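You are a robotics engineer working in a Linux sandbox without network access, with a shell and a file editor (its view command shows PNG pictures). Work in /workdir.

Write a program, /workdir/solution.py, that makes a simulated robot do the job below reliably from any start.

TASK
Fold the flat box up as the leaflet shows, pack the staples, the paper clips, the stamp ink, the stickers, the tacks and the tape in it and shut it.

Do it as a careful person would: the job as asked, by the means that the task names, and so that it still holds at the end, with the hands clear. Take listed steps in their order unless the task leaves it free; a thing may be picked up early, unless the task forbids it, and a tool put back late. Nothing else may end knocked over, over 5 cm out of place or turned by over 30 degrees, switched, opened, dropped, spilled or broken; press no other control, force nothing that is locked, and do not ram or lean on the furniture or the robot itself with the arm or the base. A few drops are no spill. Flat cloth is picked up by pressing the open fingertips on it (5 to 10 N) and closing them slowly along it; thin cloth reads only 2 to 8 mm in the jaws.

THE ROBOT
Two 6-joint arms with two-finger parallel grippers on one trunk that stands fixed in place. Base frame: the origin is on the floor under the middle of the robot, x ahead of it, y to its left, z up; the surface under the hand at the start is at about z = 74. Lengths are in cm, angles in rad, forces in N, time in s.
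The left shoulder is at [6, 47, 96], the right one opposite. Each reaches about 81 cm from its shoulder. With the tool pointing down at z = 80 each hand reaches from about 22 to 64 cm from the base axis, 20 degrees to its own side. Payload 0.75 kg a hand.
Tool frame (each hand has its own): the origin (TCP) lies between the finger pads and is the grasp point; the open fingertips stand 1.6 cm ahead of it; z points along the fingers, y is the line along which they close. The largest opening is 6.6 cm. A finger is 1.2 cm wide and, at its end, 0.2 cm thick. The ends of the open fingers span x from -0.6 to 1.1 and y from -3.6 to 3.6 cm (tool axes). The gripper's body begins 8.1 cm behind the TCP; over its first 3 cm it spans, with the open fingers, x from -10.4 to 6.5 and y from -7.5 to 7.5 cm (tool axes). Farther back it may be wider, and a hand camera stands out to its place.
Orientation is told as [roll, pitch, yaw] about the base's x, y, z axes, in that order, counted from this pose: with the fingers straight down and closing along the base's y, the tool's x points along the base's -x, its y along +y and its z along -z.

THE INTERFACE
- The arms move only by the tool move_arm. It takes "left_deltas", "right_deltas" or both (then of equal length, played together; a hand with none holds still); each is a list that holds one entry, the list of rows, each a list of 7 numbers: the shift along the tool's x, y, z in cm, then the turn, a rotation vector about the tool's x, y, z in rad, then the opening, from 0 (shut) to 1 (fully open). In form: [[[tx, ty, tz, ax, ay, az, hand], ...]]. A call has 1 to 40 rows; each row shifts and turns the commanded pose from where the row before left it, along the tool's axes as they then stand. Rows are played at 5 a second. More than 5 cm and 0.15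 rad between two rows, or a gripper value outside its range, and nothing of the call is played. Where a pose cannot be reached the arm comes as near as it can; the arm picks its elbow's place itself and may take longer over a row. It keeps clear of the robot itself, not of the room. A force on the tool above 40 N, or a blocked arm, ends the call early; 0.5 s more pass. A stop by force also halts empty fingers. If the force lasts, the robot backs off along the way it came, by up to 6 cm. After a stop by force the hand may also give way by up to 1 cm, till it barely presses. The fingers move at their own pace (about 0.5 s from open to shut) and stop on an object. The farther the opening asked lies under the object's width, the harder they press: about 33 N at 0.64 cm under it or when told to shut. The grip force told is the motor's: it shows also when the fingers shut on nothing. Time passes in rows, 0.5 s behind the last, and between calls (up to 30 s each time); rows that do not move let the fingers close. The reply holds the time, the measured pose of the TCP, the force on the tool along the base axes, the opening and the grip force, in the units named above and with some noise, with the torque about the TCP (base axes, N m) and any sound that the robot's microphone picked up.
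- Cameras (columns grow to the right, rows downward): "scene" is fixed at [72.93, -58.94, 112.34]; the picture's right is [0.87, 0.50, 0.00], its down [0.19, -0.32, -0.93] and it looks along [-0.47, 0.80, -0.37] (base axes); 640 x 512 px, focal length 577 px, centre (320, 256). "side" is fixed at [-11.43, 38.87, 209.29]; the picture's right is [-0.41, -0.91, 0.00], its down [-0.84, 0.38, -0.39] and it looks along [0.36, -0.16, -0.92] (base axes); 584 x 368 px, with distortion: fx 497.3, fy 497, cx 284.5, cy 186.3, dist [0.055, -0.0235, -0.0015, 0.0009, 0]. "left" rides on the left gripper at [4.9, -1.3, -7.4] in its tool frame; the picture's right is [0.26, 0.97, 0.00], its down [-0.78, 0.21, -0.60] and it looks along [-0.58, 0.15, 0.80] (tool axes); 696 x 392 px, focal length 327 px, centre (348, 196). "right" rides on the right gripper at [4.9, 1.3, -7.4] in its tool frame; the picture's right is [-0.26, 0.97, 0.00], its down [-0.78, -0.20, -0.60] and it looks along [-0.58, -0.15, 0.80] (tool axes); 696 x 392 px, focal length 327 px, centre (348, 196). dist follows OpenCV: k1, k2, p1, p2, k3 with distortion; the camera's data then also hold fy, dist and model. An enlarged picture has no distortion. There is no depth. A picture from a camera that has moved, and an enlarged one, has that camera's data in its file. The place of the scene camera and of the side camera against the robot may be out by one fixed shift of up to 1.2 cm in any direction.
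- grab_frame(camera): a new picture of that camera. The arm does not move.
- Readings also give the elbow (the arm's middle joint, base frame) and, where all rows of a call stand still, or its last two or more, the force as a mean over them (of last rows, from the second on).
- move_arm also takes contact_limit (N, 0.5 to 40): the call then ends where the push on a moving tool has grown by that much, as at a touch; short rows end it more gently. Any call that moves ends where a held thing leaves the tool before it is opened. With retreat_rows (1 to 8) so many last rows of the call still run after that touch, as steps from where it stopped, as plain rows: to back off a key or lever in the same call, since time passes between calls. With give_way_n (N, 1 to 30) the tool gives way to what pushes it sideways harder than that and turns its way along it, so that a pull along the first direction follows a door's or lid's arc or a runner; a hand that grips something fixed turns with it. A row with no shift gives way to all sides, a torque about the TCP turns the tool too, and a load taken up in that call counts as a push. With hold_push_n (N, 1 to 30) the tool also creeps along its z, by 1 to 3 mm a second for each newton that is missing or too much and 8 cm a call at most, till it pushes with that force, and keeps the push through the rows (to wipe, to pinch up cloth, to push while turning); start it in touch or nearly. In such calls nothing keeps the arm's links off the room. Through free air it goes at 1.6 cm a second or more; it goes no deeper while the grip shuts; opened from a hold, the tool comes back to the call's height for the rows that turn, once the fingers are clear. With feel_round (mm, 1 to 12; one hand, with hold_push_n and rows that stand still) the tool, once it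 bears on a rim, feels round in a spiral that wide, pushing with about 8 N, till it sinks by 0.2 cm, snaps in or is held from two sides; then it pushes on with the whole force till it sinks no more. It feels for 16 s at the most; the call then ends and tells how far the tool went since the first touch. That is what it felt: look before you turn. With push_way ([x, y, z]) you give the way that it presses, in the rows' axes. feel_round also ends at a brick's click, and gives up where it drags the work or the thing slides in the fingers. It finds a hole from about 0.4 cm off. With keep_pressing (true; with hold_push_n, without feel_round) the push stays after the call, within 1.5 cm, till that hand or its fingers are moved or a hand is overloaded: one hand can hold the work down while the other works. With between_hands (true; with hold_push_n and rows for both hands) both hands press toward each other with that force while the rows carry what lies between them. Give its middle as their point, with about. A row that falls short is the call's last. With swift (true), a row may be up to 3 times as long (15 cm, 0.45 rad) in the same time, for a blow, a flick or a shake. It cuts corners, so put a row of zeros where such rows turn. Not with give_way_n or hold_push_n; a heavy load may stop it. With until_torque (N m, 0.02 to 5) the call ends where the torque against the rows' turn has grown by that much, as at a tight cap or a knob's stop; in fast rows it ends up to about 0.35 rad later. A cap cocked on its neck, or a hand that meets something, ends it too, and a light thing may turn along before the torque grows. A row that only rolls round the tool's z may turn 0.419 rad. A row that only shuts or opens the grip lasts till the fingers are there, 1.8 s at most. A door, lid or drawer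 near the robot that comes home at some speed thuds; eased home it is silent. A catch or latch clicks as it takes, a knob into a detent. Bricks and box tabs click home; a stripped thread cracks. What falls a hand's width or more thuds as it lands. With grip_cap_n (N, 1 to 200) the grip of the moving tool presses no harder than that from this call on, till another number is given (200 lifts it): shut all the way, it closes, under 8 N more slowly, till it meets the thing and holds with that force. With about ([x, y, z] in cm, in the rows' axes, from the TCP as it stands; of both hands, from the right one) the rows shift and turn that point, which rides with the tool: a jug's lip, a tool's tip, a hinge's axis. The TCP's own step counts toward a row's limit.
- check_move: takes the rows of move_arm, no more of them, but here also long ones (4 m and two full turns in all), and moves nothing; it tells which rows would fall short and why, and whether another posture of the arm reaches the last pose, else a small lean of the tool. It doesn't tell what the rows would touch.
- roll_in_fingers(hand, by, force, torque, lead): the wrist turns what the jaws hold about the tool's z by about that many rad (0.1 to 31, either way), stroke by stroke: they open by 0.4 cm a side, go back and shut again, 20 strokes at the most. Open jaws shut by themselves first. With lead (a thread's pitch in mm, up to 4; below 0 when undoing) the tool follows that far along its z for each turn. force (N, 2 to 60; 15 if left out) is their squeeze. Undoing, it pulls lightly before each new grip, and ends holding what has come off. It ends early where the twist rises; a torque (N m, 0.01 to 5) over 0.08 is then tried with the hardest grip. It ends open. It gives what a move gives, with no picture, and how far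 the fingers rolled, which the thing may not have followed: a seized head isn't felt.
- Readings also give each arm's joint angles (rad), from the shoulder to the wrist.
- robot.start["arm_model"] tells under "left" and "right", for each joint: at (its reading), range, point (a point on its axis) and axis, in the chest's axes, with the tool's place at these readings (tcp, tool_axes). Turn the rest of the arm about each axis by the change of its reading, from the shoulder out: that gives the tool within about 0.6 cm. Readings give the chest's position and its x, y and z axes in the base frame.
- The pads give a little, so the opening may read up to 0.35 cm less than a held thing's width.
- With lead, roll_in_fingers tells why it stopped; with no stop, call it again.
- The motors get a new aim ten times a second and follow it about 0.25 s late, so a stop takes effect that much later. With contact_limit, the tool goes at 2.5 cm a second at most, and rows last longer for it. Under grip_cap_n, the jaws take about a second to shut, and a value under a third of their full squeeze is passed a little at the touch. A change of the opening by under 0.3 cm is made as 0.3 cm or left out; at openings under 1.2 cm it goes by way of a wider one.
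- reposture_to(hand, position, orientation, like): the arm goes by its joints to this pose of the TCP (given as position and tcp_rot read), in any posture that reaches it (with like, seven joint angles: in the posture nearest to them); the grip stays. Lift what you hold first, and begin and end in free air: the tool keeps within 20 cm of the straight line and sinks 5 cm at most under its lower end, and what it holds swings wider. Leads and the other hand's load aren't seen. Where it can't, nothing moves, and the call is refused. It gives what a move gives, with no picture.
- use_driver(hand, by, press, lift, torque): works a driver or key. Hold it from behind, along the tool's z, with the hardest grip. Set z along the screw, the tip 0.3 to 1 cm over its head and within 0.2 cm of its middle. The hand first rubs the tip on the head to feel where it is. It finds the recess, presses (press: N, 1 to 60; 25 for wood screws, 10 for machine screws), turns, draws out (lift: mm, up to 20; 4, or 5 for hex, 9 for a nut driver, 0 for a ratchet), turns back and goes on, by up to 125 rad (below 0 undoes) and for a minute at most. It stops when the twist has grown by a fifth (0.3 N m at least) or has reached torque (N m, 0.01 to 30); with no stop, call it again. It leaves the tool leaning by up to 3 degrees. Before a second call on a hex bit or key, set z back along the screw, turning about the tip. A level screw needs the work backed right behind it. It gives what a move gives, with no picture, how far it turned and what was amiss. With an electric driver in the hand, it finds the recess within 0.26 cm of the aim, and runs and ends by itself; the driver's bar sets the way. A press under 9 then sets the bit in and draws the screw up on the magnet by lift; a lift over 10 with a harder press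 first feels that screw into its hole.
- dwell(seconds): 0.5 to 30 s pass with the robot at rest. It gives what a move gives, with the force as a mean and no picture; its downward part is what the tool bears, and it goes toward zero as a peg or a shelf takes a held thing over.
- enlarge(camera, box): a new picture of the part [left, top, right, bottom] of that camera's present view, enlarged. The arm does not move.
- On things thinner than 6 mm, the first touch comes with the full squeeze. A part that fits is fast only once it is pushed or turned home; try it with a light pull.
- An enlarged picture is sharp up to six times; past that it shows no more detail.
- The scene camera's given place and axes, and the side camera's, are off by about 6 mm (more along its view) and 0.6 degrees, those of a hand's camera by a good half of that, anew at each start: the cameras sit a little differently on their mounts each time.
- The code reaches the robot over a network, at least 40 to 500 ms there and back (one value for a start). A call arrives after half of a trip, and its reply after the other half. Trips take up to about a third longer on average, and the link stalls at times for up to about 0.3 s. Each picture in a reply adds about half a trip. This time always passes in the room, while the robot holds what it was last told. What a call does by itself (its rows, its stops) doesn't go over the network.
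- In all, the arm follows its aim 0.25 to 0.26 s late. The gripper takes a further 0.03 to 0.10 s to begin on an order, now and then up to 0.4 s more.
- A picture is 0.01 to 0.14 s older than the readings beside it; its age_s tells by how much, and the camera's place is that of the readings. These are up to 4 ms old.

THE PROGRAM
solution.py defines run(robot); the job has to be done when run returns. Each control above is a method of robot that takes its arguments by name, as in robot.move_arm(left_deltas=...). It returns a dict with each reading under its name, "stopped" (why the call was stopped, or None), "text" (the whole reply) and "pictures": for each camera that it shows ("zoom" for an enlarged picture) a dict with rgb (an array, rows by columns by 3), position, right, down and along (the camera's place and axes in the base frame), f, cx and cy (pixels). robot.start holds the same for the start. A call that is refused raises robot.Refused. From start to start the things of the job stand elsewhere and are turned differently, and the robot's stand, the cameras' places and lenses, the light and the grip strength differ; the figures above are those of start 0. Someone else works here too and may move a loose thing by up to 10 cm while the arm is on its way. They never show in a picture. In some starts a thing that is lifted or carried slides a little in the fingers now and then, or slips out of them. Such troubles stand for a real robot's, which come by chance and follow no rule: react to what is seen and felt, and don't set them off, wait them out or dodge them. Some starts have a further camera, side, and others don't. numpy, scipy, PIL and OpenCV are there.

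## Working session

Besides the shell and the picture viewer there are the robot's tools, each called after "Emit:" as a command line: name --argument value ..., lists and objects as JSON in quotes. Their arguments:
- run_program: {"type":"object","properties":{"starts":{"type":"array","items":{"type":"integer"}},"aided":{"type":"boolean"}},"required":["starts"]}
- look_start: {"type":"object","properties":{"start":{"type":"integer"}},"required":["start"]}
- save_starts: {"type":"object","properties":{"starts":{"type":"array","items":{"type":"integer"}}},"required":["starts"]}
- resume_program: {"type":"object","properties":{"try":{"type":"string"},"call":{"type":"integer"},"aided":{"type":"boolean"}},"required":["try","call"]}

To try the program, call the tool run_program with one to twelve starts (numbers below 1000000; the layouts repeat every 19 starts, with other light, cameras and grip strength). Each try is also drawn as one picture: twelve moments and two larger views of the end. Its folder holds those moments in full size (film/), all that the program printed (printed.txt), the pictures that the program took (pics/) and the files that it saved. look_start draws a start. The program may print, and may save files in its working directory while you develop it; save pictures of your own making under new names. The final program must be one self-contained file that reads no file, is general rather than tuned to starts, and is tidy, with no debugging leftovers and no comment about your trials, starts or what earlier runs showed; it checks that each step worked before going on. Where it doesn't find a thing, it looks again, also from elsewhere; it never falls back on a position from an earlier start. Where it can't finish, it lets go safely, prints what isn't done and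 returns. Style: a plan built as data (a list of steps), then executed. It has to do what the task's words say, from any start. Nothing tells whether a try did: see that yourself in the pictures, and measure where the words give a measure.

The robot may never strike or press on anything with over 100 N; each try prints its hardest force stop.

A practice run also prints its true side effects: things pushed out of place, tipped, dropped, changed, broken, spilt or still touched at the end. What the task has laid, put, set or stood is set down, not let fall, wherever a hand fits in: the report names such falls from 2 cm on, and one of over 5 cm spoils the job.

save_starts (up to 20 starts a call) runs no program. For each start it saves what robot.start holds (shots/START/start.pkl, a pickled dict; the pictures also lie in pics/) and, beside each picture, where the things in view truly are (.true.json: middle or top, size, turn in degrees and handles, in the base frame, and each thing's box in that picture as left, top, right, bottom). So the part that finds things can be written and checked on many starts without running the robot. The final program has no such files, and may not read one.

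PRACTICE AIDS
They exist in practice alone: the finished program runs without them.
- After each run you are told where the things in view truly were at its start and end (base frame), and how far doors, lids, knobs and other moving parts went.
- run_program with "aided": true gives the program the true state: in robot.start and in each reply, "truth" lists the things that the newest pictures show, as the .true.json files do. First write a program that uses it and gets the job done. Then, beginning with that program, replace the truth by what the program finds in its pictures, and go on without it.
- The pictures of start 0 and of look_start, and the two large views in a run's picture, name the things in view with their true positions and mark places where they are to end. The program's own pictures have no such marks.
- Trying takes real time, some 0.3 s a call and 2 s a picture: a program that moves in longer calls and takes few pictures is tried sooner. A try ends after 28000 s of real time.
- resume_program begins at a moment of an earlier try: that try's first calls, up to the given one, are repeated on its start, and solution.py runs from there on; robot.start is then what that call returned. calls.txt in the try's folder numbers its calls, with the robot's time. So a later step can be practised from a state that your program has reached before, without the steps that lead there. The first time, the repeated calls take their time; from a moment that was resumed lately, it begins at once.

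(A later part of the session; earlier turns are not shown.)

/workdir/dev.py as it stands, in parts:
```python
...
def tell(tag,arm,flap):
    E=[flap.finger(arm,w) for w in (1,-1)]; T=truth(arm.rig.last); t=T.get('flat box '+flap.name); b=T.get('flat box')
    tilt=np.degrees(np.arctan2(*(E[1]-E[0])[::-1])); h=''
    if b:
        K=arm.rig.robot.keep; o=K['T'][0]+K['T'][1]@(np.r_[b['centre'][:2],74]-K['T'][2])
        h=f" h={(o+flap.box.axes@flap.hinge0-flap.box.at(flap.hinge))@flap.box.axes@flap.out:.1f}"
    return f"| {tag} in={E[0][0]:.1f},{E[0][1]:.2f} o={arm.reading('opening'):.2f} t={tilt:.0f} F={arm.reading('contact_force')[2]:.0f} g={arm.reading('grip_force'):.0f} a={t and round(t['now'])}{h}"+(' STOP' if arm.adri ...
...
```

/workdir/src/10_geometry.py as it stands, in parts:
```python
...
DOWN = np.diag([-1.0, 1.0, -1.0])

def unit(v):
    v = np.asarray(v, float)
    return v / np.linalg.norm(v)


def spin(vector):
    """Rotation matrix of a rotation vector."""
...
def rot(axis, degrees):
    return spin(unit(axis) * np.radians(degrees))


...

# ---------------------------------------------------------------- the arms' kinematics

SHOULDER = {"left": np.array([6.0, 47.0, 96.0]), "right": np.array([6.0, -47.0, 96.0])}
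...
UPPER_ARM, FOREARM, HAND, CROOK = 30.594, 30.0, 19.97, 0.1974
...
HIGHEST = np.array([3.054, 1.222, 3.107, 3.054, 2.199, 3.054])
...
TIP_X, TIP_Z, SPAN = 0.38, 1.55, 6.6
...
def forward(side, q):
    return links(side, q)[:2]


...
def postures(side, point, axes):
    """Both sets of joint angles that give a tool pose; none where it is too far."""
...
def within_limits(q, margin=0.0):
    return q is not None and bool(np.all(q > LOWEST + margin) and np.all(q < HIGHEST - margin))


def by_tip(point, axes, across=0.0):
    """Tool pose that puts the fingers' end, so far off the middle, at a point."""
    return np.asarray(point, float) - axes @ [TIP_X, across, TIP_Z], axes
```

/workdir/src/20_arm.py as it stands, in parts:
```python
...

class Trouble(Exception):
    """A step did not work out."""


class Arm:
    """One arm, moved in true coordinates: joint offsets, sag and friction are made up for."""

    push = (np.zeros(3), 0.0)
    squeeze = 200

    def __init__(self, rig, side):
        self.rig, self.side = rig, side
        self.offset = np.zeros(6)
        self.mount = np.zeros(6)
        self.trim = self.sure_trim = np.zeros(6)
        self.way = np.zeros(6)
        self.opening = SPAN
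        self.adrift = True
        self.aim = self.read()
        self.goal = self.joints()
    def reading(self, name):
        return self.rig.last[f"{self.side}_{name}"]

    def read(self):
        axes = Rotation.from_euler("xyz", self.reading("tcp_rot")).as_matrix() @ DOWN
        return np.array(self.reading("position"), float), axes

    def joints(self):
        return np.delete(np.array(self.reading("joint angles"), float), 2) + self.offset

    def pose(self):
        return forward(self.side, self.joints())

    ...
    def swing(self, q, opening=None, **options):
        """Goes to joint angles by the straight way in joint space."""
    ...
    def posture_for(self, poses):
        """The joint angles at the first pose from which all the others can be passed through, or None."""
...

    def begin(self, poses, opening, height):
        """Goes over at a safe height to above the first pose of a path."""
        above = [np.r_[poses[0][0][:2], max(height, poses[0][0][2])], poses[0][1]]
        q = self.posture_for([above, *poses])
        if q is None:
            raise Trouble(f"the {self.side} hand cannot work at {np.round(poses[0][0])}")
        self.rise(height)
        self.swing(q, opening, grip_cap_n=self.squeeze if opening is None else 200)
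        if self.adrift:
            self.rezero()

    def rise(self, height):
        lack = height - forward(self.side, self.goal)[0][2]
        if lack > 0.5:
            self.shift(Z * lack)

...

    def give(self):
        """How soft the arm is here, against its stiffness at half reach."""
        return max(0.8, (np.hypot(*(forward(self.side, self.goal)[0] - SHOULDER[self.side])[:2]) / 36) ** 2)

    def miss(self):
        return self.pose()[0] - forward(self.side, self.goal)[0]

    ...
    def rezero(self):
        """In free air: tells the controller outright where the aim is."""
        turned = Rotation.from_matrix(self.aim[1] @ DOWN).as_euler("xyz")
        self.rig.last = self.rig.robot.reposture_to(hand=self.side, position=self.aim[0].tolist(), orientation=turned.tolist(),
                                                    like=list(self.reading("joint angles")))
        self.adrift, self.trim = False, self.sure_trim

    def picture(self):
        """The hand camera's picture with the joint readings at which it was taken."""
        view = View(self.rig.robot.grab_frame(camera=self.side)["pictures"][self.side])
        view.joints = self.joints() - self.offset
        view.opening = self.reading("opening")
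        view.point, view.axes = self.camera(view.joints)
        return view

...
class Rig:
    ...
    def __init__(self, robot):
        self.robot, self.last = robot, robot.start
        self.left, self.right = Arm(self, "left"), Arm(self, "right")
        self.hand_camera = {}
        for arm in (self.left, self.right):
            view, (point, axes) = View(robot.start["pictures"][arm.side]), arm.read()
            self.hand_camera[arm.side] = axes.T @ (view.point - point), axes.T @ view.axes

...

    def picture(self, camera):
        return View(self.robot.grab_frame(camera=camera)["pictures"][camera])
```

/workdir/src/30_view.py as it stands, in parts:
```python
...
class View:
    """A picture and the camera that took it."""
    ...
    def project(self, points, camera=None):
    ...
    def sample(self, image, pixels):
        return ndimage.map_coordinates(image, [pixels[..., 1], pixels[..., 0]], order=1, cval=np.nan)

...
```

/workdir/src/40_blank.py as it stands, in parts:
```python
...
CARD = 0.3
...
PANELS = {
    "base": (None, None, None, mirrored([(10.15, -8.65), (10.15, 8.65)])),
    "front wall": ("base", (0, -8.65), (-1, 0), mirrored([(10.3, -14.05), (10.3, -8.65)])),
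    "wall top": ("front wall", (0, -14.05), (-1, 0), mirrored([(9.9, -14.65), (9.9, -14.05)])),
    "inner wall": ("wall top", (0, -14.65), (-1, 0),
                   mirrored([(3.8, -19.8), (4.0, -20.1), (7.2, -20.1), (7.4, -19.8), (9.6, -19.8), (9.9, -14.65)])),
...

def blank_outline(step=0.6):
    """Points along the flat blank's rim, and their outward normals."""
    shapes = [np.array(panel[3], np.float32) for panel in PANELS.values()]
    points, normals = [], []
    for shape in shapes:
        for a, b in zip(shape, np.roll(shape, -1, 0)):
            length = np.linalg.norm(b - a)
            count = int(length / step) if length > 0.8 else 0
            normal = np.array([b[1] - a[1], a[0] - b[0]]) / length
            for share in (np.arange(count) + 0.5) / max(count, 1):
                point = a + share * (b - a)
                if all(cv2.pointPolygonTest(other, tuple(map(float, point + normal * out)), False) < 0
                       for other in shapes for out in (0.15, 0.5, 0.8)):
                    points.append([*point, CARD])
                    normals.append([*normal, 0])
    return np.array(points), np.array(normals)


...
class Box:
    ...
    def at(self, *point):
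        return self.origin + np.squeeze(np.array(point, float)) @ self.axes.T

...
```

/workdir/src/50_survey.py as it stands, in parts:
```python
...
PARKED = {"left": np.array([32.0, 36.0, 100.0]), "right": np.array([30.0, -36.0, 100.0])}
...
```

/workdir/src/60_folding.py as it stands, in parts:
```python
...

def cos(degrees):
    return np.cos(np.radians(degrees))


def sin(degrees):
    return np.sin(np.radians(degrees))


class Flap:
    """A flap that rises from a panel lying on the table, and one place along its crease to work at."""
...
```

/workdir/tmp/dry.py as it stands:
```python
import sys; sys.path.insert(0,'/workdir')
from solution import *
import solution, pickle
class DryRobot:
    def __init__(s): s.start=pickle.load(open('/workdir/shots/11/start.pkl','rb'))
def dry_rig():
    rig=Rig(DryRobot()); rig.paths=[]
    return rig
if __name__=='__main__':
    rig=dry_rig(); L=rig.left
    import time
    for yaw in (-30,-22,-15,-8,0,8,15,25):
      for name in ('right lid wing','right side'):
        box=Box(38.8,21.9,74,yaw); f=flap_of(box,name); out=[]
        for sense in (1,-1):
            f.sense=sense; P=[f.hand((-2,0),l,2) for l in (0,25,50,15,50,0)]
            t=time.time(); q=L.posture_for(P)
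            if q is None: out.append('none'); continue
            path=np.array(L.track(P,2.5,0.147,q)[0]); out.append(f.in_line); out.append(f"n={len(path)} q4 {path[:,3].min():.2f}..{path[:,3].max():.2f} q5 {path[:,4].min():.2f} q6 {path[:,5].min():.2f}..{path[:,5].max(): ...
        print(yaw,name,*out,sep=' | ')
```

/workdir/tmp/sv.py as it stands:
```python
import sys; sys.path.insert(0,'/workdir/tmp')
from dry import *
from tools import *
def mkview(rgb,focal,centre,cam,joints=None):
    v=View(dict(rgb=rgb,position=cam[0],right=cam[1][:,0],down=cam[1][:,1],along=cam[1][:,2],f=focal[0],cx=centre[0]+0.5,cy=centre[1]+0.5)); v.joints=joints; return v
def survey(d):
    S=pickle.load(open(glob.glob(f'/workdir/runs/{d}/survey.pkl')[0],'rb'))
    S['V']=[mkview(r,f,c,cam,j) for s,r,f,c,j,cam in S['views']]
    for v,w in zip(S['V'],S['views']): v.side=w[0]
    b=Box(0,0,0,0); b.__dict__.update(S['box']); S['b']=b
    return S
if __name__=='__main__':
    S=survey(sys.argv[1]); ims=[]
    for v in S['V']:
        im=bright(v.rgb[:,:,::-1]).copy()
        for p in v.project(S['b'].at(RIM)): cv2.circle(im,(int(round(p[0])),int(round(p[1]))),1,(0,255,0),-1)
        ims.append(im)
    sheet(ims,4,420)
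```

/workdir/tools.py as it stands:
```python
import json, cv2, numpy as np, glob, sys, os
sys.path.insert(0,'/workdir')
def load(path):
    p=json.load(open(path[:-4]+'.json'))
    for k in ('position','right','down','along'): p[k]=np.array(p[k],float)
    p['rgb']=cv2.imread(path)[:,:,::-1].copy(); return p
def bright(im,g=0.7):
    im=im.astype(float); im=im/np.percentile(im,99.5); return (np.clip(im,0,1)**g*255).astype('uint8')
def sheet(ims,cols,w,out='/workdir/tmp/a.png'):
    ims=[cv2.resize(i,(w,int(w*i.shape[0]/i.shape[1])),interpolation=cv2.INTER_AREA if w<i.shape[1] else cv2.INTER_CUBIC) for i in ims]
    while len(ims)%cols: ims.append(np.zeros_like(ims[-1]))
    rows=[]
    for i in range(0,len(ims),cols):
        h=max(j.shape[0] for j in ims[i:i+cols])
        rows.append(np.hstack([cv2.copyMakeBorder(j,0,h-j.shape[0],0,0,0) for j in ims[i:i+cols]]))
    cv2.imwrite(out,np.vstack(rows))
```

```bash
cd /workdir; cat $(ls -d runs/* | tail -1)/log.txt
```

```text
12 74.3 90 24.6 t's body 0.5 | 12 74.3 -90 24.6 t's body 0.4 | 12 74.3 75 24.6 t's body 0.4 | 12 74.3 -75 24.2 t's body 0.7 | 12 74.3 105 24.6 t's body 0.6 | 12 74.3 -105 25.0 t's body 0.3 | 22 74.3 90 24.6 t's body 0.4 | 22 74.3 -90 24.6 t's body 0.4 | 22 74.3 75 24.6 t's body 0.4 | 22 74.3 -75 24.2 t's body 0.7 | 22 74.3 105 24.6 t's body 0.6 | 22 74.3 -105 25.0 t's body 0.3 | 32 74.3 90 24.6 t's body 0.4 | 32 74.3 -90 24.6 t's body 0.3 | 32 74.3 75 24.6 t's body 0.4 | 32 74.3 -75 24.2 t's body 0.7 | 32 74.3 105 24.6 t's body 0.6 | 32 74.3 -105 24.6 t's body 0.6 | 44 74.3 90 24.6 t's body 0.3 | 44 74.3 -90 24.6 t's body 0.3 | 44 74.3 75 24.6 t's body 0.3 | 44 74.3 -75 24.2 t's body 0.6 | 44 74.3 105 24.6 t's body 0.5 | 44 74.3 -105 24.6 t's body 0.6 | 20 76 0 19.4 t's body 0.5 | 20 76 45 22.6 t's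 body 0.6 | 20 76 90 23.0 t's body 0.5 | 20 76 135 29.0 houlder) 1.5 | 20 76 -45 22.6 t's body 0.6 | 20 76 -90 23.0 t's body 0.5 | 20 76 -135 23.4 t's body 0.4 | 20 77.7 0 19.0 t's body 0.4 | 20 77.7 45 22.2 t's body 0.6 | 20 77.7 90 23.0 t's body 0.3 | 20 77.7 135 29.0 houlder) 1.3 | 20 77.7 -45 22.2 t's body 0.7 | 20 77.7 -90 23.0 t's body 0.3 | 20 77.7 -135 23.0 t's body 0.4 | 20 79.5 0 18.2 t's body 0.6 | 20 79.5 45 21.4 t's body 0.5 | 20 79.5 90 22.2 t's body 0.5 | 20 79.5 135 29.0 houlder) 1.2 | 20 79.5 -45 21.4 t's body 0.5 | 20 79.5 -90 22.2 t's body 0.5 | 20 79.5 -135 21.8 t's body 0.6 | 40 76 0 19.8 t's body 0.4 | 40 76 45 22.6 t's body 0.6 | 40 76 90 23.0 t's body 0.8 | 40 76 135 24.6 t's body 0.5 | 40 76 -45 22.6 t's body 0.6 | 40 76 -90 23.0 t's body 0.5 | 40 76 -135 23.0 t's body 0.7 | 40 77.7 0 19.0 t's body 0.7 | 40 77.7 45 22.2 t's body 0.6 | 40 77.7 90 23.0 t's body 0.6 | 40 77.7 135 23.8 t's body 0.6 | 40 77.7 -45 22.2 t's body 0.6 | 40 77.7 -90 22.6 t's body 0.6 | 40 77.7 -135 23.0 t's body 0.3 | 40 79.5 0 18.6 t's body 0.4 | 40 79.5 45 21.8 t's body 0.4 | 40 79.5 90 22.6 t's body 0.4 | 40 79.5 135 22.6 t's body 0.3 | 40 79.5 -45 21.4 t's body 0.5 | 40 79.5 -90 22.2 t's body 0.4 | 40 79.5 -135 22.2 t's body 0.5 | 
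20 26 True [26.15 19.72 75.47] [ 0.01 -0.   -1.  ] [1.2, -2.3, -0.6] []
20 25.5 True [25.68 19.68 75.4 ] [ 0.01 -0.   -1.  ] [0.6, -1.8, -0.7] []
20 25 True [25.09 19.79 75.36] [ 0.01 -0.   -1.  ] [1.5, -2.1, -0.6] []
20 24.5 True [24.54 19.76 75.44] [ 0.01 -0.   -1.  ] [1.1, -0.7, -1.5] []
20 24 True [24.09 19.83 75.33] [ 0.01 -0.   -1.  ] [1.6, -1.6, -1.2] []
20 23.5 True [23.79 19.81 75.35] [ 0.01 -0.   -1.  ] [0.1, -1.4, -1.7] []
20 23 False [23.78 19.82 75.35] [ 0.01 -0.   -1.  ] [2.3, -1.4, -1.7] ["left hand out of reach, approached as far as the arm can: row 1 (row 1: the arm would meet the robot's body; short by 0.5 cm and 0.0 rad)"]
40 26 True [26.15 40.01 75.17] [-0.01 -0.   -1.  ] [1.1, 0.3, -1.5] []
40 25.5 True [25.55 40.08 75.13] [-0.01 -0.   -1.  ] [2.1, 0.1, -2.0] []
40 25 True [25.04 39.98 75.27] [-0. -0. -1.] [1.7, -0.1, -2.2] []
40 24.5 True [24.63 40.03 75.24] [-0. -0. -1.] [1.9, -0.8, -1.0] []
40 24 True [24.07 39.97 75.25] [-0. -0. -1.] [0.4, -1.2, -1.3] []
40 23.5 True [23.73 40.02 75.24] [-0. -0. -1.] [1.5, -0.9, -1.0] []
40 23 False [23.71 40.02 75.25] [-0. -0. -1.] [1.8, 0.6, -2.5] ["left hand out of reach, approached as far as the arm can: row 1 (row 1: the arm would meet the robot's body; short by 0.6 cm and 0.0 rad)"]
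```

```bash
cd /workdir; cat > tmp/col.py <<'P'
import sys; sys.path.insert(0,'/workdir/tmp')
from sv import *
N=['staples','paper clips','stamp ink','stickers','tacks','tape','grey goods tray']
R={n:[] for n in N}; ims=[]
for s in range(19):
    S=pickle.load(open(f'/workdir/shots/{s}/start.pkl','rb')); v=View(S['pictures']['right'])
    j=json.load(open(f'/workdir/shots/{s}/pics/000_right.true.json')); j=j if isinstance(j,list) else j['things']
    rgb=cv2.GaussianBlur(v.rgb.astype(np.float32),(0,0),0.8)
    white=np.median(rgb[(v.light>0.7)&(v.warmth<v.plain+0.04)],0); c=rgb/white
    hsv=cv2.cvtColor(c.astype(np.float32),cv2.COLOR_RGB2HSV)
    for t in j:
        if t['name'] in N:
            l,tp,r,b=t['box']; h=hsv[max(tp,0):b,max(l,0):r].reshape(-1,3)
            if t['name']==N[-1]: h=h[(h[:,2]>0.15)&(h[:,2]<0.6)]; R[N[-1]].append([*np.median(h,0),0,0]); continue
            h=h[(h[:,1]>0.35)&(h[:,2]>0.15)]
            if len(h)>60:
                hh=(h[:,0]+40)%360-40; R[t['name']].append([np.median(hh),np.median(h[:,1]),np.median(h[:,2]),*np.percentile(hh,[15,85])])
    if s in (1,3,5,6,8,10,12,16,18): ims.append((np.clip(c*0.9,0,1)[:,:,::-1]*255).astype('uint8'))
    if s<6: print(s,white)
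for n in N: a=np.array(R[n]); print(n,len(a),a.min(0),a.max(0))
sheet(ims,3,520)
P
python3 tmp/col.py
```

```text
0 [112.43 116.99 115.21]
1 [103.45 108.44 112.83]Traceback (most recent call last):
  File "/workdir/tmp/col.py", line 13, in <module>
    l,tp,r,b=t['box']; h=hsv[max(tp,0):b,max(l,0):r].reshape(-1,3)
             ~^^^^^^^
KeyError: 'box'
```

View /workdir/tmp/a.png

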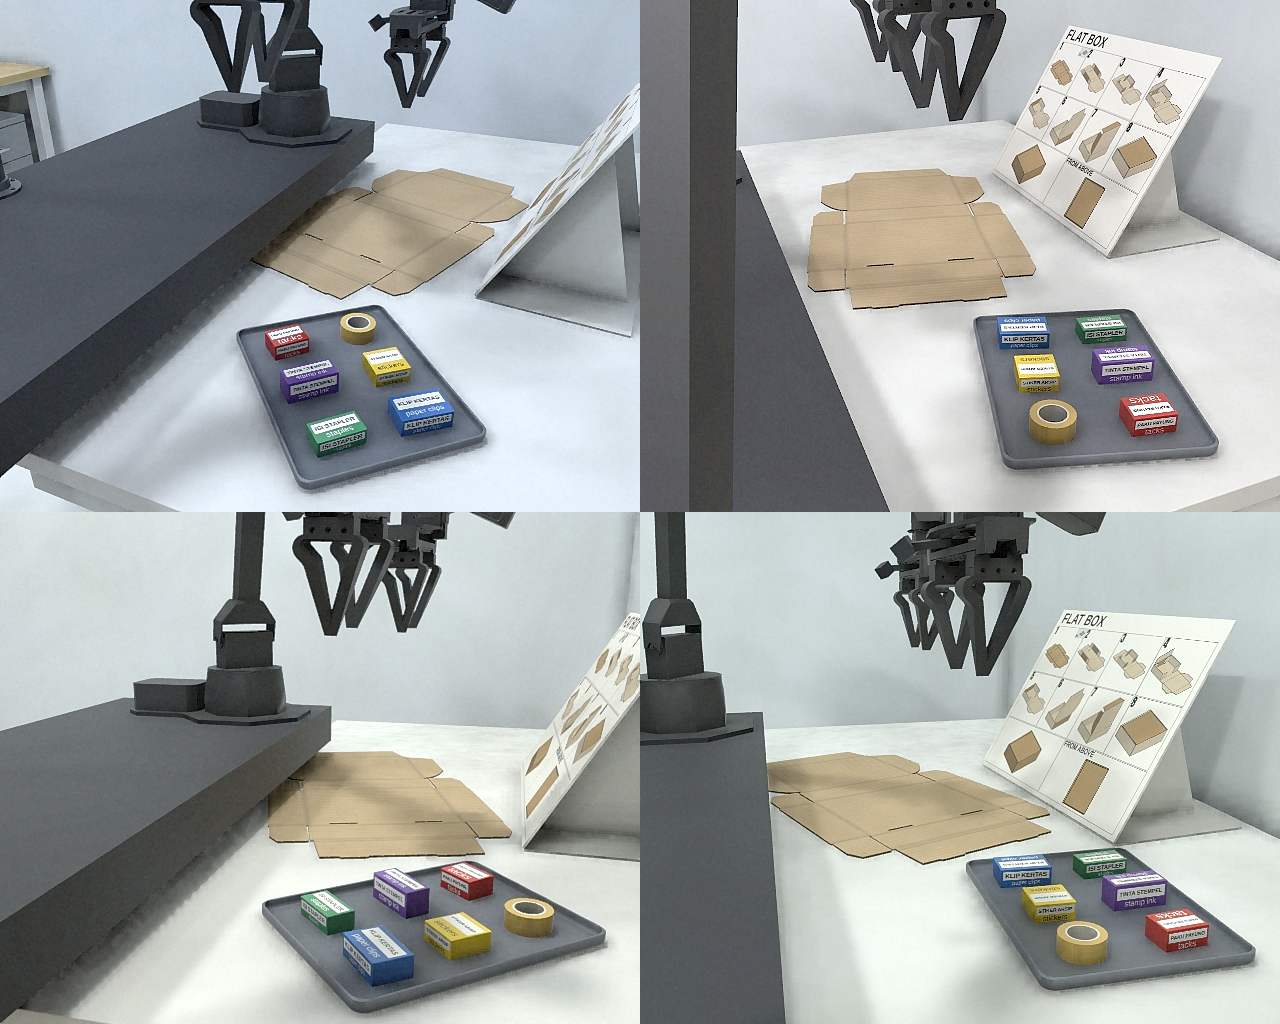

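```bash
cd /workdir; sed -i "s/if t\['name'\] in N:/if t['name'] in N and 'box' in t:/; s/sheet(ims,3,520)/sheet(ims,3,440)/" tmp/col.py; python3 tmp/col.py
```

```text
0 [112.43 116.99 115.21]
1 [103.45 108.44 112.83]
2 [110.94 115.88 114.61]
3 [114.81 114.13 110.3 ]
4 [117.79 111.94 107.86]
5 [104.13 110.43 111.54]
staples 17 [137.62   0.41   0.39 134.   141.31] [145.8    0.48   0.67 143.69 150.2 ]
paper clips 15 [219.11   0.44   0.52 218.01 220.09] [221.59   0.6    0.91 220.57 222.95]
stamp ink 18 [259.02   0.4    0.49 255.73 261.16] [263.95   0.5    0.76 262.34 265.11]
stickers 17 [44.12  0.58  0.8  42.41 44.88] [46.73  0.74  1.17 45.92 47.34]
tacks 14 [ 0.65  0.49  0.59 -4.53  1.62] [3.01 0.6  0.91 0.36 5.02]
tape 13 [36.87  0.41  0.66 35.81 37.37] [39.62  0.54  1.15 38.82 40.48]
grey goods tray 15 [217.96   0.1    0.36   0.     0.  ] [226.77   0.14   0.45   0.     0.  ]
```

View /workdir/tmp/a.png

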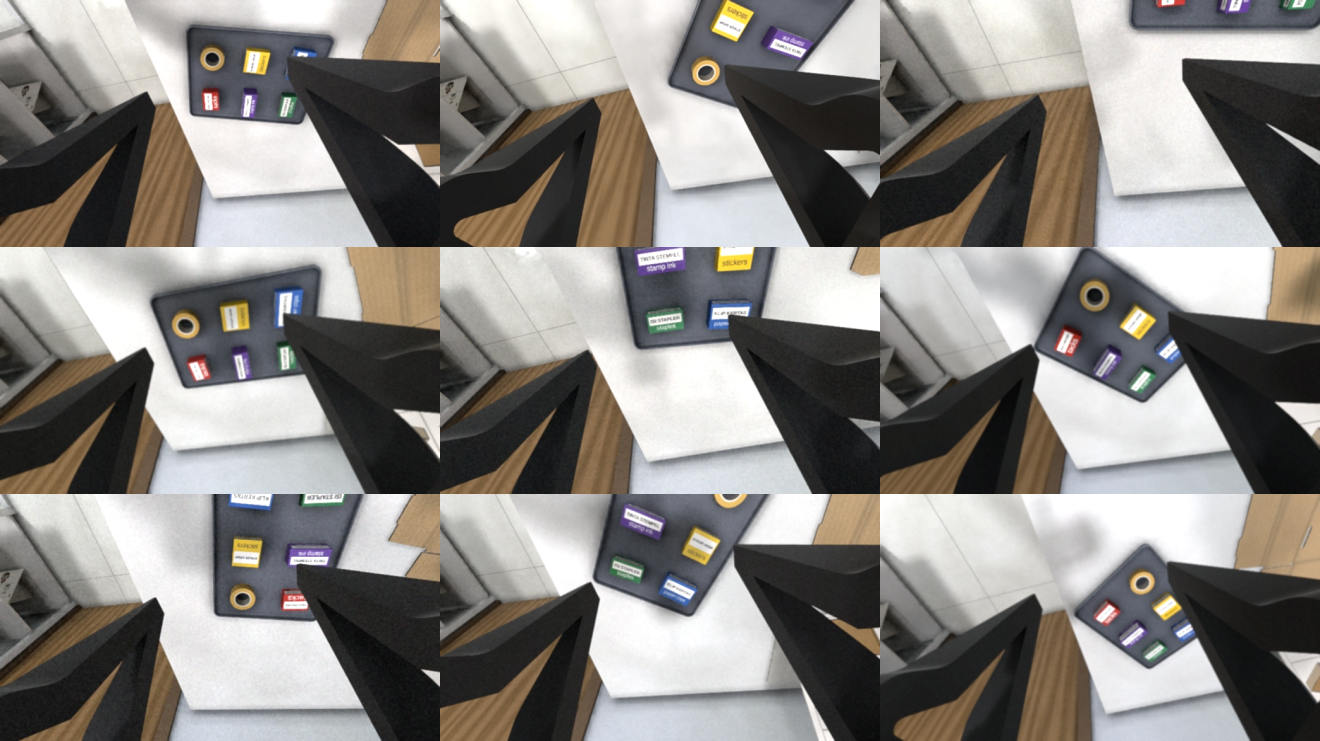

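```bash
cd /workdir; cat > tmp/t2.py <<'P'
import sys; sys.path.insert(0,'/workdir/tmp')
from sv import *
for d in ('087_start14','087_start9'):
    S=survey(d); b=S['b']
    for v in S['V']:
        rgb=cv2.GaussianBlur(v.rgb.astype(np.float32),(0,0),0.8)
        pale=(v.light>0.7)&(v.warmth<v.plain+0.04); w=np.median(rgb[pale],0)
        P=v.project(b.at(np.random.uniform(-8,8,(300,3))*[1,2,0]+[0,5,0])); l=v.sample(v.light,P); ok=l>0.4
        c=np.median([v.sample(rgb[...,k],P)[ok] for k in range(3)],1)
        print(v.side[0],w.round(),round(float(v.plain),3),'card',c.round(),cv2.cvtColor((c/w).astype('f4')[None,None],cv2.COLOR_RGB2HSV)[0,0],'finger',np.percentile(rgb[200:,:60].sum(2),[50,99]).round()//3)
P
python3 tmp/t2.py
```

```text
l [ 96. 105. 112.] -0.055 card [70. 65. 53.] [34.22  0.35  0.74] finger [ 17. 111.]
r [87. 94. 99.] -0.045 card [79. 72. 59.] [31.75  0.35  0.91] finger [23. 56.]
l [ 99. 109. 116.] -0.053 card [78. 72. 59.] [33.44  0.35  0.79] finger [ 14. 114.]
l [ 96. 107. 118.] -0.074 card [80. 74. 61.] [33.26  0.37  0.83] finger [ 14. 108.]
l [102. 112. 121.] -0.057 card [90. 83. 69.] [33.31  0.35  0.88] finger [ 12. 108.]
l [ 90. 100. 111.] -0.075 card [89. 82. 68.] [33.4   0.37  0.98] finger [ 14. 100.]
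l [ 97. 106. 114.] -0.055 card [89. 82. 68.] [33.56  0.35  0.92] finger [ 26. 114.]
l [101. 108. 116.] -0.039 card [92. 85. 70.] [34.94  0.34  0.91] finger [13. 52.]
r [85. 92. 98.] -0.045 card [71. 64. 51.] [33.67  0.37  0.83] finger [63. 97.]
r [82. 89. 94.] -0.045 card [69. 63. 50.] [33.57  0.36  0.84] finger [40. 89.]
r [85. 92. 97.] -0.044 card [74. 67. 54.] [32.54  0.36  0.87] finger [ 63. 101.]
r [84. 91. 96.] -0.044 card [74. 68. 55.] [34.04  0.35  0.88] finger [ 53. 100.]
r [ 92. 100. 107.] -0.058 card [80. 73. 59.] [33.56  0.36  0.86] finger [ 61. 111.]
r [ 90.  96. 102.] -0.043 card [76. 69. 57.] [33.52  0.34  0.84] finger [ 23. 110.]
l [93. 96. 91.] -0.001 card [65. 57. 41.] [34.85  0.36  0.7 ] finger [17. 99.]
r [ 99. 100.  93.] 0.014 card [89. 75. 54.] [33.81  0.36  0.9 ] finger [23. 71.]
l [ 99. 102.  97.] 0.004 card [70. 61. 45.] [34.18  0.34  0.7 ] finger [ 12. 102.]
l [105. 108. 103.] 0.0 card [84. 74. 55.] [34.13  0.34  0.8 ] finger [12. 19.]
l [102. 106. 101.] 0.002 card [87. 76. 55.] [34.3   0.36  0.85] finger [ 12. 102.]
l [101. 105. 101.] -0.005 card [83. 73. 53.] [33.74  0.37  0.83] finger [12. 83.]
l [88. 94. 94.] -0.025 card [64. 57. 41.] [33.8   0.4   0.74] finger [10. 80.]
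l [89. 92. 89.] -0.002 card [79. 69. 50.] [34.78  0.36  0.89] finger [  8. 108.]
r [110. 111. 104.] 0.005 card [96. 82. 58.] [34.46  0.36  0.87] finger [ 61. 112.]
r [101. 101.  95.] 0.015 card [89. 75. 53.] [34.56  0.36  0.88] finger [ 46. 105.]
r [112. 113. 106.] 0.013 card [97. 83. 59.] [34.31  0.36  0.87] finger [ 69. 130.]
r [102. 102.  96.] 0.016 card [86. 74. 53.] [34.41  0.35  0.85] finger [ 38. 119.]
r [100. 100.  92.] 0.016 card [93. 79. 56.] [34.81  0.35  0.93] finger [ 29. 110.]
r [84. 84. 79.] 0.019 card [81. 70. 49.] [34.78  0.36  0.97] finger [23. 82.]
```

```bash
cd /workdir; cp -r src src_bak2; python3 - <<'P'
s=open('src/10_geometry.py').read()
s=s.replace('''def unit(v):''','''def cos(degrees):
    return np.cos(np.radians(degrees))


def sin(degrees):
    return np.sin(np.radians(degrees))


def unit(v):''',1)
s=s.replace('''# ---------------------------------------------------------------- the arms' kinematics
''','''def climb(score, start, steps, finest):
    """Walks uphill from a start, in ever smaller steps, down to a share of the first ones."""
    here, size = np.array(start, float), 1.0
    best = score(here)
    while size >= finest:
        before = best
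        for step in np.diag(steps)[np.flatnonzero(steps)] * size:
            for there in (here + step, here - step):
                value = score(there)
                if value > best:
                    here, best = there, value
                    break
        size *= 1.0 if best > before else 0.5
    return here, best


# ---------------------------------------------------------------- the arms' kinematics
''')
s=s.replace('''def by_tip(''','''def leeway(side, points, axes):
    """By about how many cm each of many tool poses lies within the arm's reach."""
    w = points - HAND * axes[..., 2] - SHOULDER[side]
    far = np.linalg.norm(w, axis=-1)
    span = np.clip(far, 5, UPPER_ARM + FOREARM - 0.02)
    lift = np.arccos(w[..., 2] / far) - np.arccos((UPPER_ARM ** 2 + span ** 2 - FOREARM ** 2) / (2 * UPPER_ARM * span))
    slope = lift + np.pi / 2 - np.arccos((UPPER_ARM ** 2 + FOREARM ** 2 - span ** 2) / (2 * UPPER_ARM * FOREARM))
    waist = np.arctan2(w[..., 1], w[..., 0])
    forearm = np.stack([np.cos(waist) * np.cos(slope), np.sin(waist) * np.cos(slope), -np.sin(slope)], -1)
    pitch = np.arccos(np.clip((forearm * axes[..., 2]).sum(-1), -1, 1))
    return np.minimum.reduce([(UPPER_ARM + FOREARM - 1 - far) * 0.6, (HIGHEST[1] - 0.1 - lift + CROOK) * 12, (HIGHEST[4] - 0.1 - pitch) * 20])


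def by_tip(''')
s=s.rstrip()+'''


def backed(pose, by):
    """A pose drawn back along the fingers."""
    return (pose[0] - by * pose[1][:, 2], *pose[1:])


BODY = np.array([(x, y, z) for z in (-8.1, -12.0)
                 for x, y in ((0, 7.5), (0, -7.5), (6, 0), (4, 4.5), (4, -4.5), (-5, 5), (-5, -5), (-10.4, 0))])


def hull(pose):
    """The outermost points of the hand in a pose (point, axes[, opening])."""
    half = (pose[2] if len(pose) > 2 else SPAN) / 2
    fingers = [(TIP_X, k * (half + out), z) for k in (1, -1) for out, z in ((0.2, TIP_Z), (1.4, -0.8), (2.6, -3.2))]
    return pose[0] + np.r_[fingers, BODY] @ pose[1].T


'''
open('src/10_geometry.py','w').write(s)

s=open('src/20_arm.py').read()
s=s.replace('''    squeeze = 200

''','''    squeeze = 200
    white = None

''')
a=s.index('    def begin(self'); b=s.index('    def rise(self')
s=s[:a]+'''    def travel(self, q, floor, opening=None):
        """Swings to joint angles above a height, by a higher way where the straight one passes too near something."""
        def margin(route):
            hands = np.array([hull(forward(self.side, a + share * (b - a))) for a, b in zip([self.goal, *route], route)
                              for share in np.linspace(0.1, 0.9, 9)])
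            return min(self.rig.room.clearance(hands).min() - 0.5, hands[..., 2].min() - floor + 3)

        self.rise(floor)
        middle, home = (self.goal + q) / 2, postures(self.side, PARKED[self.side], DOWN)[0]
        ways = [middle + change for change in np.array([(0, -lift, tuck, 0, 0, 0) for lift, tuck in DETOURS])]
        routes = [[q], *[[way, q] for way in (*ways, home) if within_limits(way, 0.05)]]
        for stop in max(routes, key=lambda route: min(margin(route), 0)):
            if not self.swing(stop, opening, grip_cap_n=self.squeeze if opening is None else 200):
                raise Trouble(f"the {self.side} hand was stopped on its way")
        if self.adrift:
            self.rezero()

    def begin(self, poses, opening, floor):
        """Goes over at a safe height to above the first pose of a path."""
        above = [np.r_[poses[0][0][:2], max(floor, poses[0][0][2])], poses[0][1]]
        q = self.posture_for([above, *poses])
        if q is None:
            raise Trouble(f"the {self.side} hand cannot work at {np.round(poses[0][0])}")
        self.travel(q, floor, opening)

    def easiest(self, paths):
        """Of several paths that do the same, the one that the joints follow best."""
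        return min(paths, key=self.effort)

    def park(self, floor=TABLE + 14):
        self.travel(postures(self.side, PARKED[self.side], DOWN)[0], floor, SPAN)

'''+s[b:]
s=s.replace('''class Trouble(''','''PARKED = {"left": np.array([32.0, 40.0, 104.0]), "right": np.array([30.0, -36.0, 100.0])}
DETOURS = ((0.1, 0), (0.2, 0), (0.25, 0.15), (0.4, 0.2), (0.1, -0.2), (0.55, 0.4))


class Trouble(''')
a=s.index('    def give(self'); b=s.index('    def miss(self'); s=s[:a]+s[b:]
s=s.replace('''        view = View(self.rig.robot.grab_frame(camera=self.side)["pictures"][self.side])
        view.joints = self.joints() - self.offset
        view.opening = self.reading("opening")
''','''        view = View(self.rig.robot.grab_frame(camera=self.side)["pictures"][self.side], self.white)
        self.white, view.arm, view.joints = view.white, self, self.joints() - self.offset
''')
s=s.replace('''        self.robot, self.last = robot, robot.start
''','''        self.robot, self.last, self.room = robot, robot.start, Room()
''')
a=s.index('\n    def picture(self, camera)'); s=s[:a]+'\n\n'
open('src/20_arm.py','w').write(s)
P
cat > src/15_room.py <<'P'
# ---------------------------------------------------------------- what stands round the box

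TABLE = 74.0
BENCH_FRONT, BENCH_UNDERSIDE, BENCH_TOP = 17.5, 78.5, 91.0
LEAFLET_HALF, LEAFLET_HEIGHT = 22.0, 27.0
TRAY_HALF, TRAY_RIM, TRAY_FLOOR, GOODS_TOP = np.array([9.5, 12.5]), 1.2, 0.4, 3.0


class Room:
    """The robot's own bench, the leaflet, the tray, and the part of the table that is known to be there."""

    leaflet = tray = table = None

    def clearance(self, points, tray=True):
        """How far each point is from the nearest of these things."""
        x, z = points[..., 0], points[..., 2]
        gap = np.maximum(x - BENCH_FRONT, np.maximum(z - BENCH_TOP, BENCH_UNDERSIDE - z))
        if self.leaflet:
            local = (points - self.leaflet[0]) @ self.leaflet[1]
            beside = np.maximum(np.abs(local[..., 1]) - LEAFLET_HALF, z - TABLE - LEAFLET_HEIGHT)
            gap = np.minimum(gap, np.maximum(-local[..., 0], beside))
        if self.tray and tray:
            beside = self.off_tray(points)
            gap = np.minimum(gap, np.minimum(np.maximum(beside, z - TABLE - TRAY_RIM), np.maximum(beside + 2, z - TABLE - GOODS_TOP)))
        return gap

    def off_tray(self, points):
        local = np.abs((points - self.tray[0]) @ self.tray[1][:, :2]) - TRAY_HALF
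        return np.maximum(local[..., 0], local[..., 1])

    def support(self, points):
        """How far inside the known part of the table each point lies."""
        return -(points[..., :2] @ self.table[:, :2].T + self.table[:, 2]).max(-1)

    def in_sight(self, eye, points):
        """Which points the bench does not hide."""
        edge = BENCH_FRONT - 1
        share = (edge - points[:, 0]) / np.maximum(eye[0] - points[:, 0], 0.1)
        return (points[:, 0] > edge) | (points[:, 2] + share * (eye[2] - points[:, 2]) < BENCH_UNDERSIDE)


P
cat > src/30_view.py <<'P'
# ---------------------------------------------------------------- pictures

GRID = np.dstack(np.meshgrid(np.arange(-10.0, 100.0), np.arange(-80.0, 100.0), [TABLE], indexing="ij"))


def ramp(values, low, high):
    return np.clip((values - low) / (high - low), 0, 1)


class View:
    """A picture, its colours told against the white of the table, and the camera that took it."""

    def __init__(self, picture, white=None):
        self.point = np.array(picture["position"], float)
        u, _, v = np.linalg.svd(np.column_stack([picture[k] for k in ("right", "down", "along")]))
        self.axes = u @ v
        self.focal, self.centre = picture["f"], np.array([picture["cx"], picture["cy"]], float) - 0.5
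        smooth = cv2.GaussianBlur(np.asarray(picture["rgb"], np.float32), (0, 0), 0.8)
        self.size = np.array(smooth.shape[1::-1])
        self.white = self.palest(smooth) if white is None else white
        self.colour = smooth / self.white
        self.light = self.colour.mean(2)
        self.warmth = (self.colour[..., 0] - self.colour[..., 2]) / (3 * self.light + 0.03)
        warm = ramp(self.warmth, 0.065, 0.1) * ramp(self.light, 0.25, 0.35) * (self.warmth < 0.25)
        # 1 where a pixel shows card, -1 where it shows something pale, 0 where it is too dark or too gaudy to tell.
        self.card = warm - ramp(-self.warmth, -0.065, -0.03) * ramp(self.light, 0.45, 0.55)

    @staticmethod
    def palest(image):
        pixels = image[::3, ::3].reshape(-1, 3)
        total = pixels.sum(1)
        bright = pixels[total > 0.75 * np.percentile(total, 95)]
        warmth = (bright[:, 0] - bright[:, 2]) / bright.sum(1)
        return np.median(bright[warmth < np.percentile(warmth, 30) + 0.04], 0)

    def project(self, points, camera=None):
        point, axes = camera or (self.point, self.axes)
        local = (points - point) @ axes
        return local[..., :2] / np.maximum(local[..., 2:], 0.5) * self.focal + self.centre

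    def ahead(self, points, camera=None):
        point, axes = camera or (self.point, self.axes)
        return (points - point) @ axes[:, 2] > 1.5

    def sample(self, image, pixels):
        return cv2.remap(image, np.float32(pixels), None, cv2.INTER_LINEAR)

    def read_at(self, image, points):
        """What a picture shows at a sheet of points in the room."""
        return self.sample(image, np.where(self.ahead(points)[..., None], self.project(points), -9))

    def on_plane(self, pixels, height):
        rays = np.c_[(pixels - self.centre) / self.focal, np.ones(len(pixels))] @ self.axes.T
        return self.point + rays * (height - self.point[2]) / np.minimum(rays[:, 2:], -0.01)

    def cover(self, shapes, camera=None, shrink=1):
        """The pixels that convex shapes cover, in a picture shrunk so many times."""
        mask = np.zeros(self.size[::-1] // shrink, np.uint8)
        for shape in shapes:
            shape = shape[self.ahead(shape, camera)]
            if len(shape) > 2:
                pixels = np.int32(((self.project(shape, camera) + 0.5) / shrink - 0.5) * 8)
                cv2.fillConvexPoly(mask, cv2.convexHull(pixels), 1, shift=3)
        return mask


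def best_fit(evidence, shapes, yaws, allowed=True):
    """Where on the table's grid, and how turned, flat shapes cover the most of the evidence and border on the least."""
    best = (-np.inf,)
    for yaw in yaws:
        inside = np.zeros((91, 91), np.uint8)
        for shape in shapes:
            corners = np.array(shape) @ rot(Z, yaw)[:2, :2].T + 45
            cv2.fillPoly(inside, [np.int32(corners[:, ::-1] * 16)], 1, shift=4)
        pattern = 2.0 * inside - cv2.dilate(inside, np.ones((9, 9), np.uint8))
        score = cv2.filter2D(evidence, -1, pattern / np.abs(pattern).sum(), borderType=cv2.BORDER_CONSTANT) * allowed
        cell = np.unravel_index(score.argmax(), score.shape)
        best = max(best, (score[cell], *GRID[cell][:2], yaw))
    return best


P
python3 - <<'P'
s=open('/workdir/src_bak2/40_blank.py').read()
head=s[:s.index('def blank_outline')]
open('/workdir/src/40_blank.py','w').write(head.rstrip()+'''
CREASES = list(PANELS)[1:]


def trace(corners, step=0.7):
    """Points round a panel, corners included, and the way that its edge runs at each."""
    points, ways = [], []
    for a, b in zip(corners, np.roll(corners, -1, 0)):
        count = int(np.linalg.norm(b - a) / step) + 1
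        points += [a + share * (b - a) for share in np.arange(count) / count]
        ways += [unit(b - a)] * count
    return np.array(points), np.array(ways)


TRACES = [trace(np.c_[panel[3], np.zeros(len(panel[3]))]) for panel in PANELS.values()]
EDGE, EDGE_WAY = (np.concatenate(part) for part in zip(*TRACES))
OWNER = np.concatenate([[index] * len(points) for index, (points, _) in enumerate(TRACES)])
CUTS = np.flatnonzero(np.diff(OWNER)) + 1


class Box:
    """Where the box stands and how far each crease is bent."""

    def __init__(self, x, y, z, yaw, bends=(0.0,) * len(CREASES)):
        self.origin, self.yaw, self.bend = np.array([x, y, z], float), yaw, dict(zip(CREASES, bends))

    @property
    def axes(self):
        return rot(Z, self.yaw)

    @property
    def state(self):
        return np.array([*self.origin[:2], self.yaw, *self.bend.values()])

    def in_state(self, state):
        return Box(*state[:2], self.origin[2], state[2], state[3:])

    def take_state(self, state):
        self.origin[:2], self.yaw, self.bend = state[:2], state[2], dict(zip(CREASES, state[3:]))

    def at(self, *point):
        return self.origin + np.squeeze(np.array(point, float)) @ self.axes.T

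    def place(self, pose):
        """A pose in the box's axes, told in the robot's."""
        return (self.at(pose[0]), self.axes @ pose[1], *pose[2:])

    def edges(self):
        """The points round all panels as they now stand, the ways of their edges, and their panels' normals."""
        frames = {"base": (self.axes, self.origin + Z * CARD / 2)}
        for name, angle in self.bend.items():
            parent, point, way, _ = PANELS[name]
            (axes, origin), point, turn = frames[parent], np.array([*point, 0]), spin(np.radians(angle) * np.array([*way, 0]))
            frames[name] = axes @ turn, origin + axes @ (point - turn @ point)
        axes, origins = (np.array(part)[OWNER] for part in zip(*frames.values()))
        return np.einsum("nij,nj->ni", axes, EDGE) + origins, np.einsum("nij,nj->ni", axes, EDGE_WAY), axes[:, :, 2]

    def panels(self):
        return np.split(self.edges()[0], CUTS)

    def slopes(self):
        """How the points round the panels move with each number of the state."""
        points = self.edges()[0]
        return np.stack([self.in_state(self.state + step).edges()[0] - points for step in np.eye(len(self.state)) * 0.01], 1) * 100

    @property
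    def above(self):
        """A height at which the hand passes over the box."""
        return max(self.edges()[0][:, 2].max() + 4.5, self.origin[2] + 9)


''')
P
cat > src/45_matching.py <<'P'
# ---------------------------------------------------------------- finding the box in pictures

def skyline(view, edges, camera=None):
    """The points of the box that stand out against the background: their numbers, places, pixels and outward normals."""
    points, ways, normals = edges
    eye = (camera or (view.point, view.axes))[0]
    points = points + normals * np.sign(((eye - points) * normals).sum(1))[:, None] * CARD / 2
    mask, pixels = view.cover(np.split(points, CUTS), camera), view.project(points, camera)
    along = view.project(points + 0.05 * ways, camera) - pixels
    across = along[:, ::-1] * [1, -1] / (np.linalg.norm(along, axis=1)[:, None] + 1e-9)
    gaps = np.array([1.5, 3, 6, 9])[:, None, None] * across
    one, other = (view.sample(mask, pixels + k * gaps) for k in (1, -1))
    outward = 1.0 * (other[:2].all(0) & ~one.any(0)) - (one[:2].all(0) & ~other.any(0))
    inside = np.all((pixels > 10) & (pixels < view.size - 10), 1) & view.ahead(points, camera)
    kept = np.flatnonzero((outward != 0) & inside)
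    return kept, points[kept], pixels[kept], (across * outward[:, None])[kept]


def card_ends(view, pixels, normals, reach):
    """For pixels near the card's edge: whether it is found within reach along each normal, and how far out."""
    steps = np.arange(-reach - 4, reach + 4.01, 0.5)
    line = pixels[:, None] + steps[:, None] * normals[:, None]
    warmth, card = view.sample(view.warmth, line), view.sample(view.card, line)
    drop = (warmth[:, 4:-12] - warmth[:, 12:-4]) * (card[:, :-16] > 0.3) * (card[:, 16:] < -0.3)
    best, rows = drop.argmax(1), np.arange(len(pixels))
    near = best[:, None] + 7 + np.arange(-4, 5)
    weight = np.clip((warmth[:, :-2] - warmth[:, 2:])[rows[:, None], near], 0, None) ** 2 + 1e-12
    return drop[rows, best] > 0.05, (steps[near + 1] * weight).sum(1) / weight.sum(1)


def spot_blank(view, near=None):
    """The flat blank as one picture shows it, and how well it fits."""
    yaws = range(-60, 61, 4) if near is None else near.yaw + np.arange(-12, 13, 3)
    allowed = near is None or np.linalg.norm(GRID - near.origin, axis=2) < 14
    fit, x, y, yaw = best_fit(view.read_at(view.card, GRID), [panel[3] for panel in PANELS.values()], yaws, allowed)
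    return Box(x, y, TABLE, yaw), fit


def lock_on_blank(view, box):
    """Matches the blank's rim in a hand camera's picture whose place is known only roughly."""
    change, edges = np.zeros(6), box.edges()

    def camera(x):
        return view.point + x[:3], spin(x[3:]) @ view.axes

    def misfit(x):
        return np.r_[((view.project(points, camera(x)) - pixels) * normals).sum(1), x[:3] * 0.5, x[3:] * 5]

    for reach in (30, 20, 12, 6, 4):
        _, points, pixels, normals = skyline(view, edges, camera(change))
        if len(points) < 10:
            return np.zeros((0, 3)), np.zeros((0, 2)), np.zeros((0, 2))
        found, out = card_ends(view, pixels, normals, reach)
        points, pixels, normals = points[found], (pixels + out[:, None] * normals)[found], normals[found]
        change = least_squares(misfit, change, loss="cauchy", f_scale=max(0.5, reach / 6)).x
    good = np.abs(misfit(change)[:-6]) < 0.8
    return (points[good] - box.origin) @ box.axes, pixels[good], normals[good]


def calibrate(rig, box, matches):
    """Finds both arms' joint offsets and camera mounts, and the blank's place, from matched rims; tells each picture's misfit."""
    arms = (rig.left, rig.right)
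    start = np.r_[rig.left.offset, rig.left.mount, rig.right.offset, rig.right.mount, box.origin, box.yaw]
    spread = np.tile(np.r_[0.02, 0.015, 0.015, 0.05, 0.05, 0.05, [0.25] * 3, [0.006] * 3], 2)

    def gaps(x):
        blank, own = Box(*x[24:]), dict(zip(arms, x[:24].reshape(2, 2, 6)))
        return [((view.project(blank.origin + rim @ blank.axes.T, view.arm.camera(view.joints, *own[view.arm])) - pixels) * normals).sum(1)
                for view, (rim, pixels, normals) in matches]

    x = least_squares(lambda x: np.r_[np.concatenate(gaps(x)) * 0.3, x[:24] / spread, (x[26] - TABLE) * 5], start,
                      loss="soft_l1", x_scale=np.r_[spread, 1, 1, 1, 1]).x
    for arm, (offset, mount) in zip(arms, x[:24].reshape(2, 2, 6)):
        arm.goal, arm.offset, arm.mount = arm.goal + offset - arm.offset, offset, mount
    box.origin, box.yaw = x[24:27], x[27]
    return np.array([np.mean(np.abs(own)) for own in gaps(x)])


def rough_state(box, views, worked, wide):
    """The state in which the box covers the most card and the least table, near its last one or, if wide, farther off."""
    halves, before = [cv2.resize(view.card, view.size // 2, interpolation=cv2.INTER_AREA) for view in views], box.state
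    slots = [3 + CREASES.index(name) for name in worked]

    def score(state):
        panels = box.in_state(state).panels()
        covered = sum(half[view.cover(panels, shrink=2) > 0].sum() for view, half in zip(views, halves))
        return covered - np.sum(((state - before)[:3] * [2, 2, 1]) ** 2) - 0.5 * np.abs(state - before)[3:].sum()

    steps, starts = np.zeros(len(before)), [before]
    steps[:3] = 2, 2, 4
    if wide:
        starts += [before + np.r_[x, y, np.zeros(len(before) - 2)] for x, y in product((-7, 7), repeat=2)]
    state = max((climb(score, start, steps, 0.25) for start in starts), key=lambda found: found[1])[0]
    for group in [slots] if len(slots) < 3 else [[slot] for slot in slots]:
        trials = np.tile(state, (12 ** len(group), 1))
        trials[:, group] = list(product(range(0, 120, 10), repeat=len(group)))
        state = max(trials, key=score)
    steps[slots] = 16
    return climb(score, state, steps / 2, 0.2)[0]


def edge_slopes(view, points, normals, slopes, camera=None):
    """How far each point moves along its normal in the picture with each number of the box's state."""
    moved = view.project(points[:, None] + 0.01 * slopes, camera) - view.project(points, camera)[:, None]
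    return np.einsum("nkp,np->nk", moved, normals) * 100


def refine_state(box, views, state, spread):
    """Draws the box's edges onto the card's; tells the state, how well it is known, and which share of the edges fit."""
    start = state
    for reach in (9, 6, 4, 3, 3):
        guess = box.in_state(state)
        edges, slopes = guess.edges(), guess.slopes()
        known, pull, agreed, denied = np.diag(spread ** -2.0), (start - state) / spread ** 2, 0, 0
        for view in views:
            kept, points, pixels, normals = skyline(view, edges)
            if len(kept):
                found, out = card_ends(view, pixels, normals, reach)
                slope, weight = edge_slopes(view, points, normals, slopes[kept]), found * EDGE_WEIGHT / (1 + (out * 2.5 / reach) ** 2)
                known, pull = known + slope.T * weight @ slope, pull + slope.T @ (weight * out)
                inner, outer = view.sample(view.card, pixels + np.array([-4, 4])[:, None, None] * normals)
                agreed, denied = agreed + found.sum(), denied + np.sum(~found & ((inner < -0.5) | (outer > 0.5)))
        state = state + np.linalg.solve(known, pull)
    return np.r_[state[:3], np.maximum(state[3:], 0)], known, agreed / (agreed + denied + 5)


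EDGE_WEIGHT = 0.05


P
```

```text
(no output)
```

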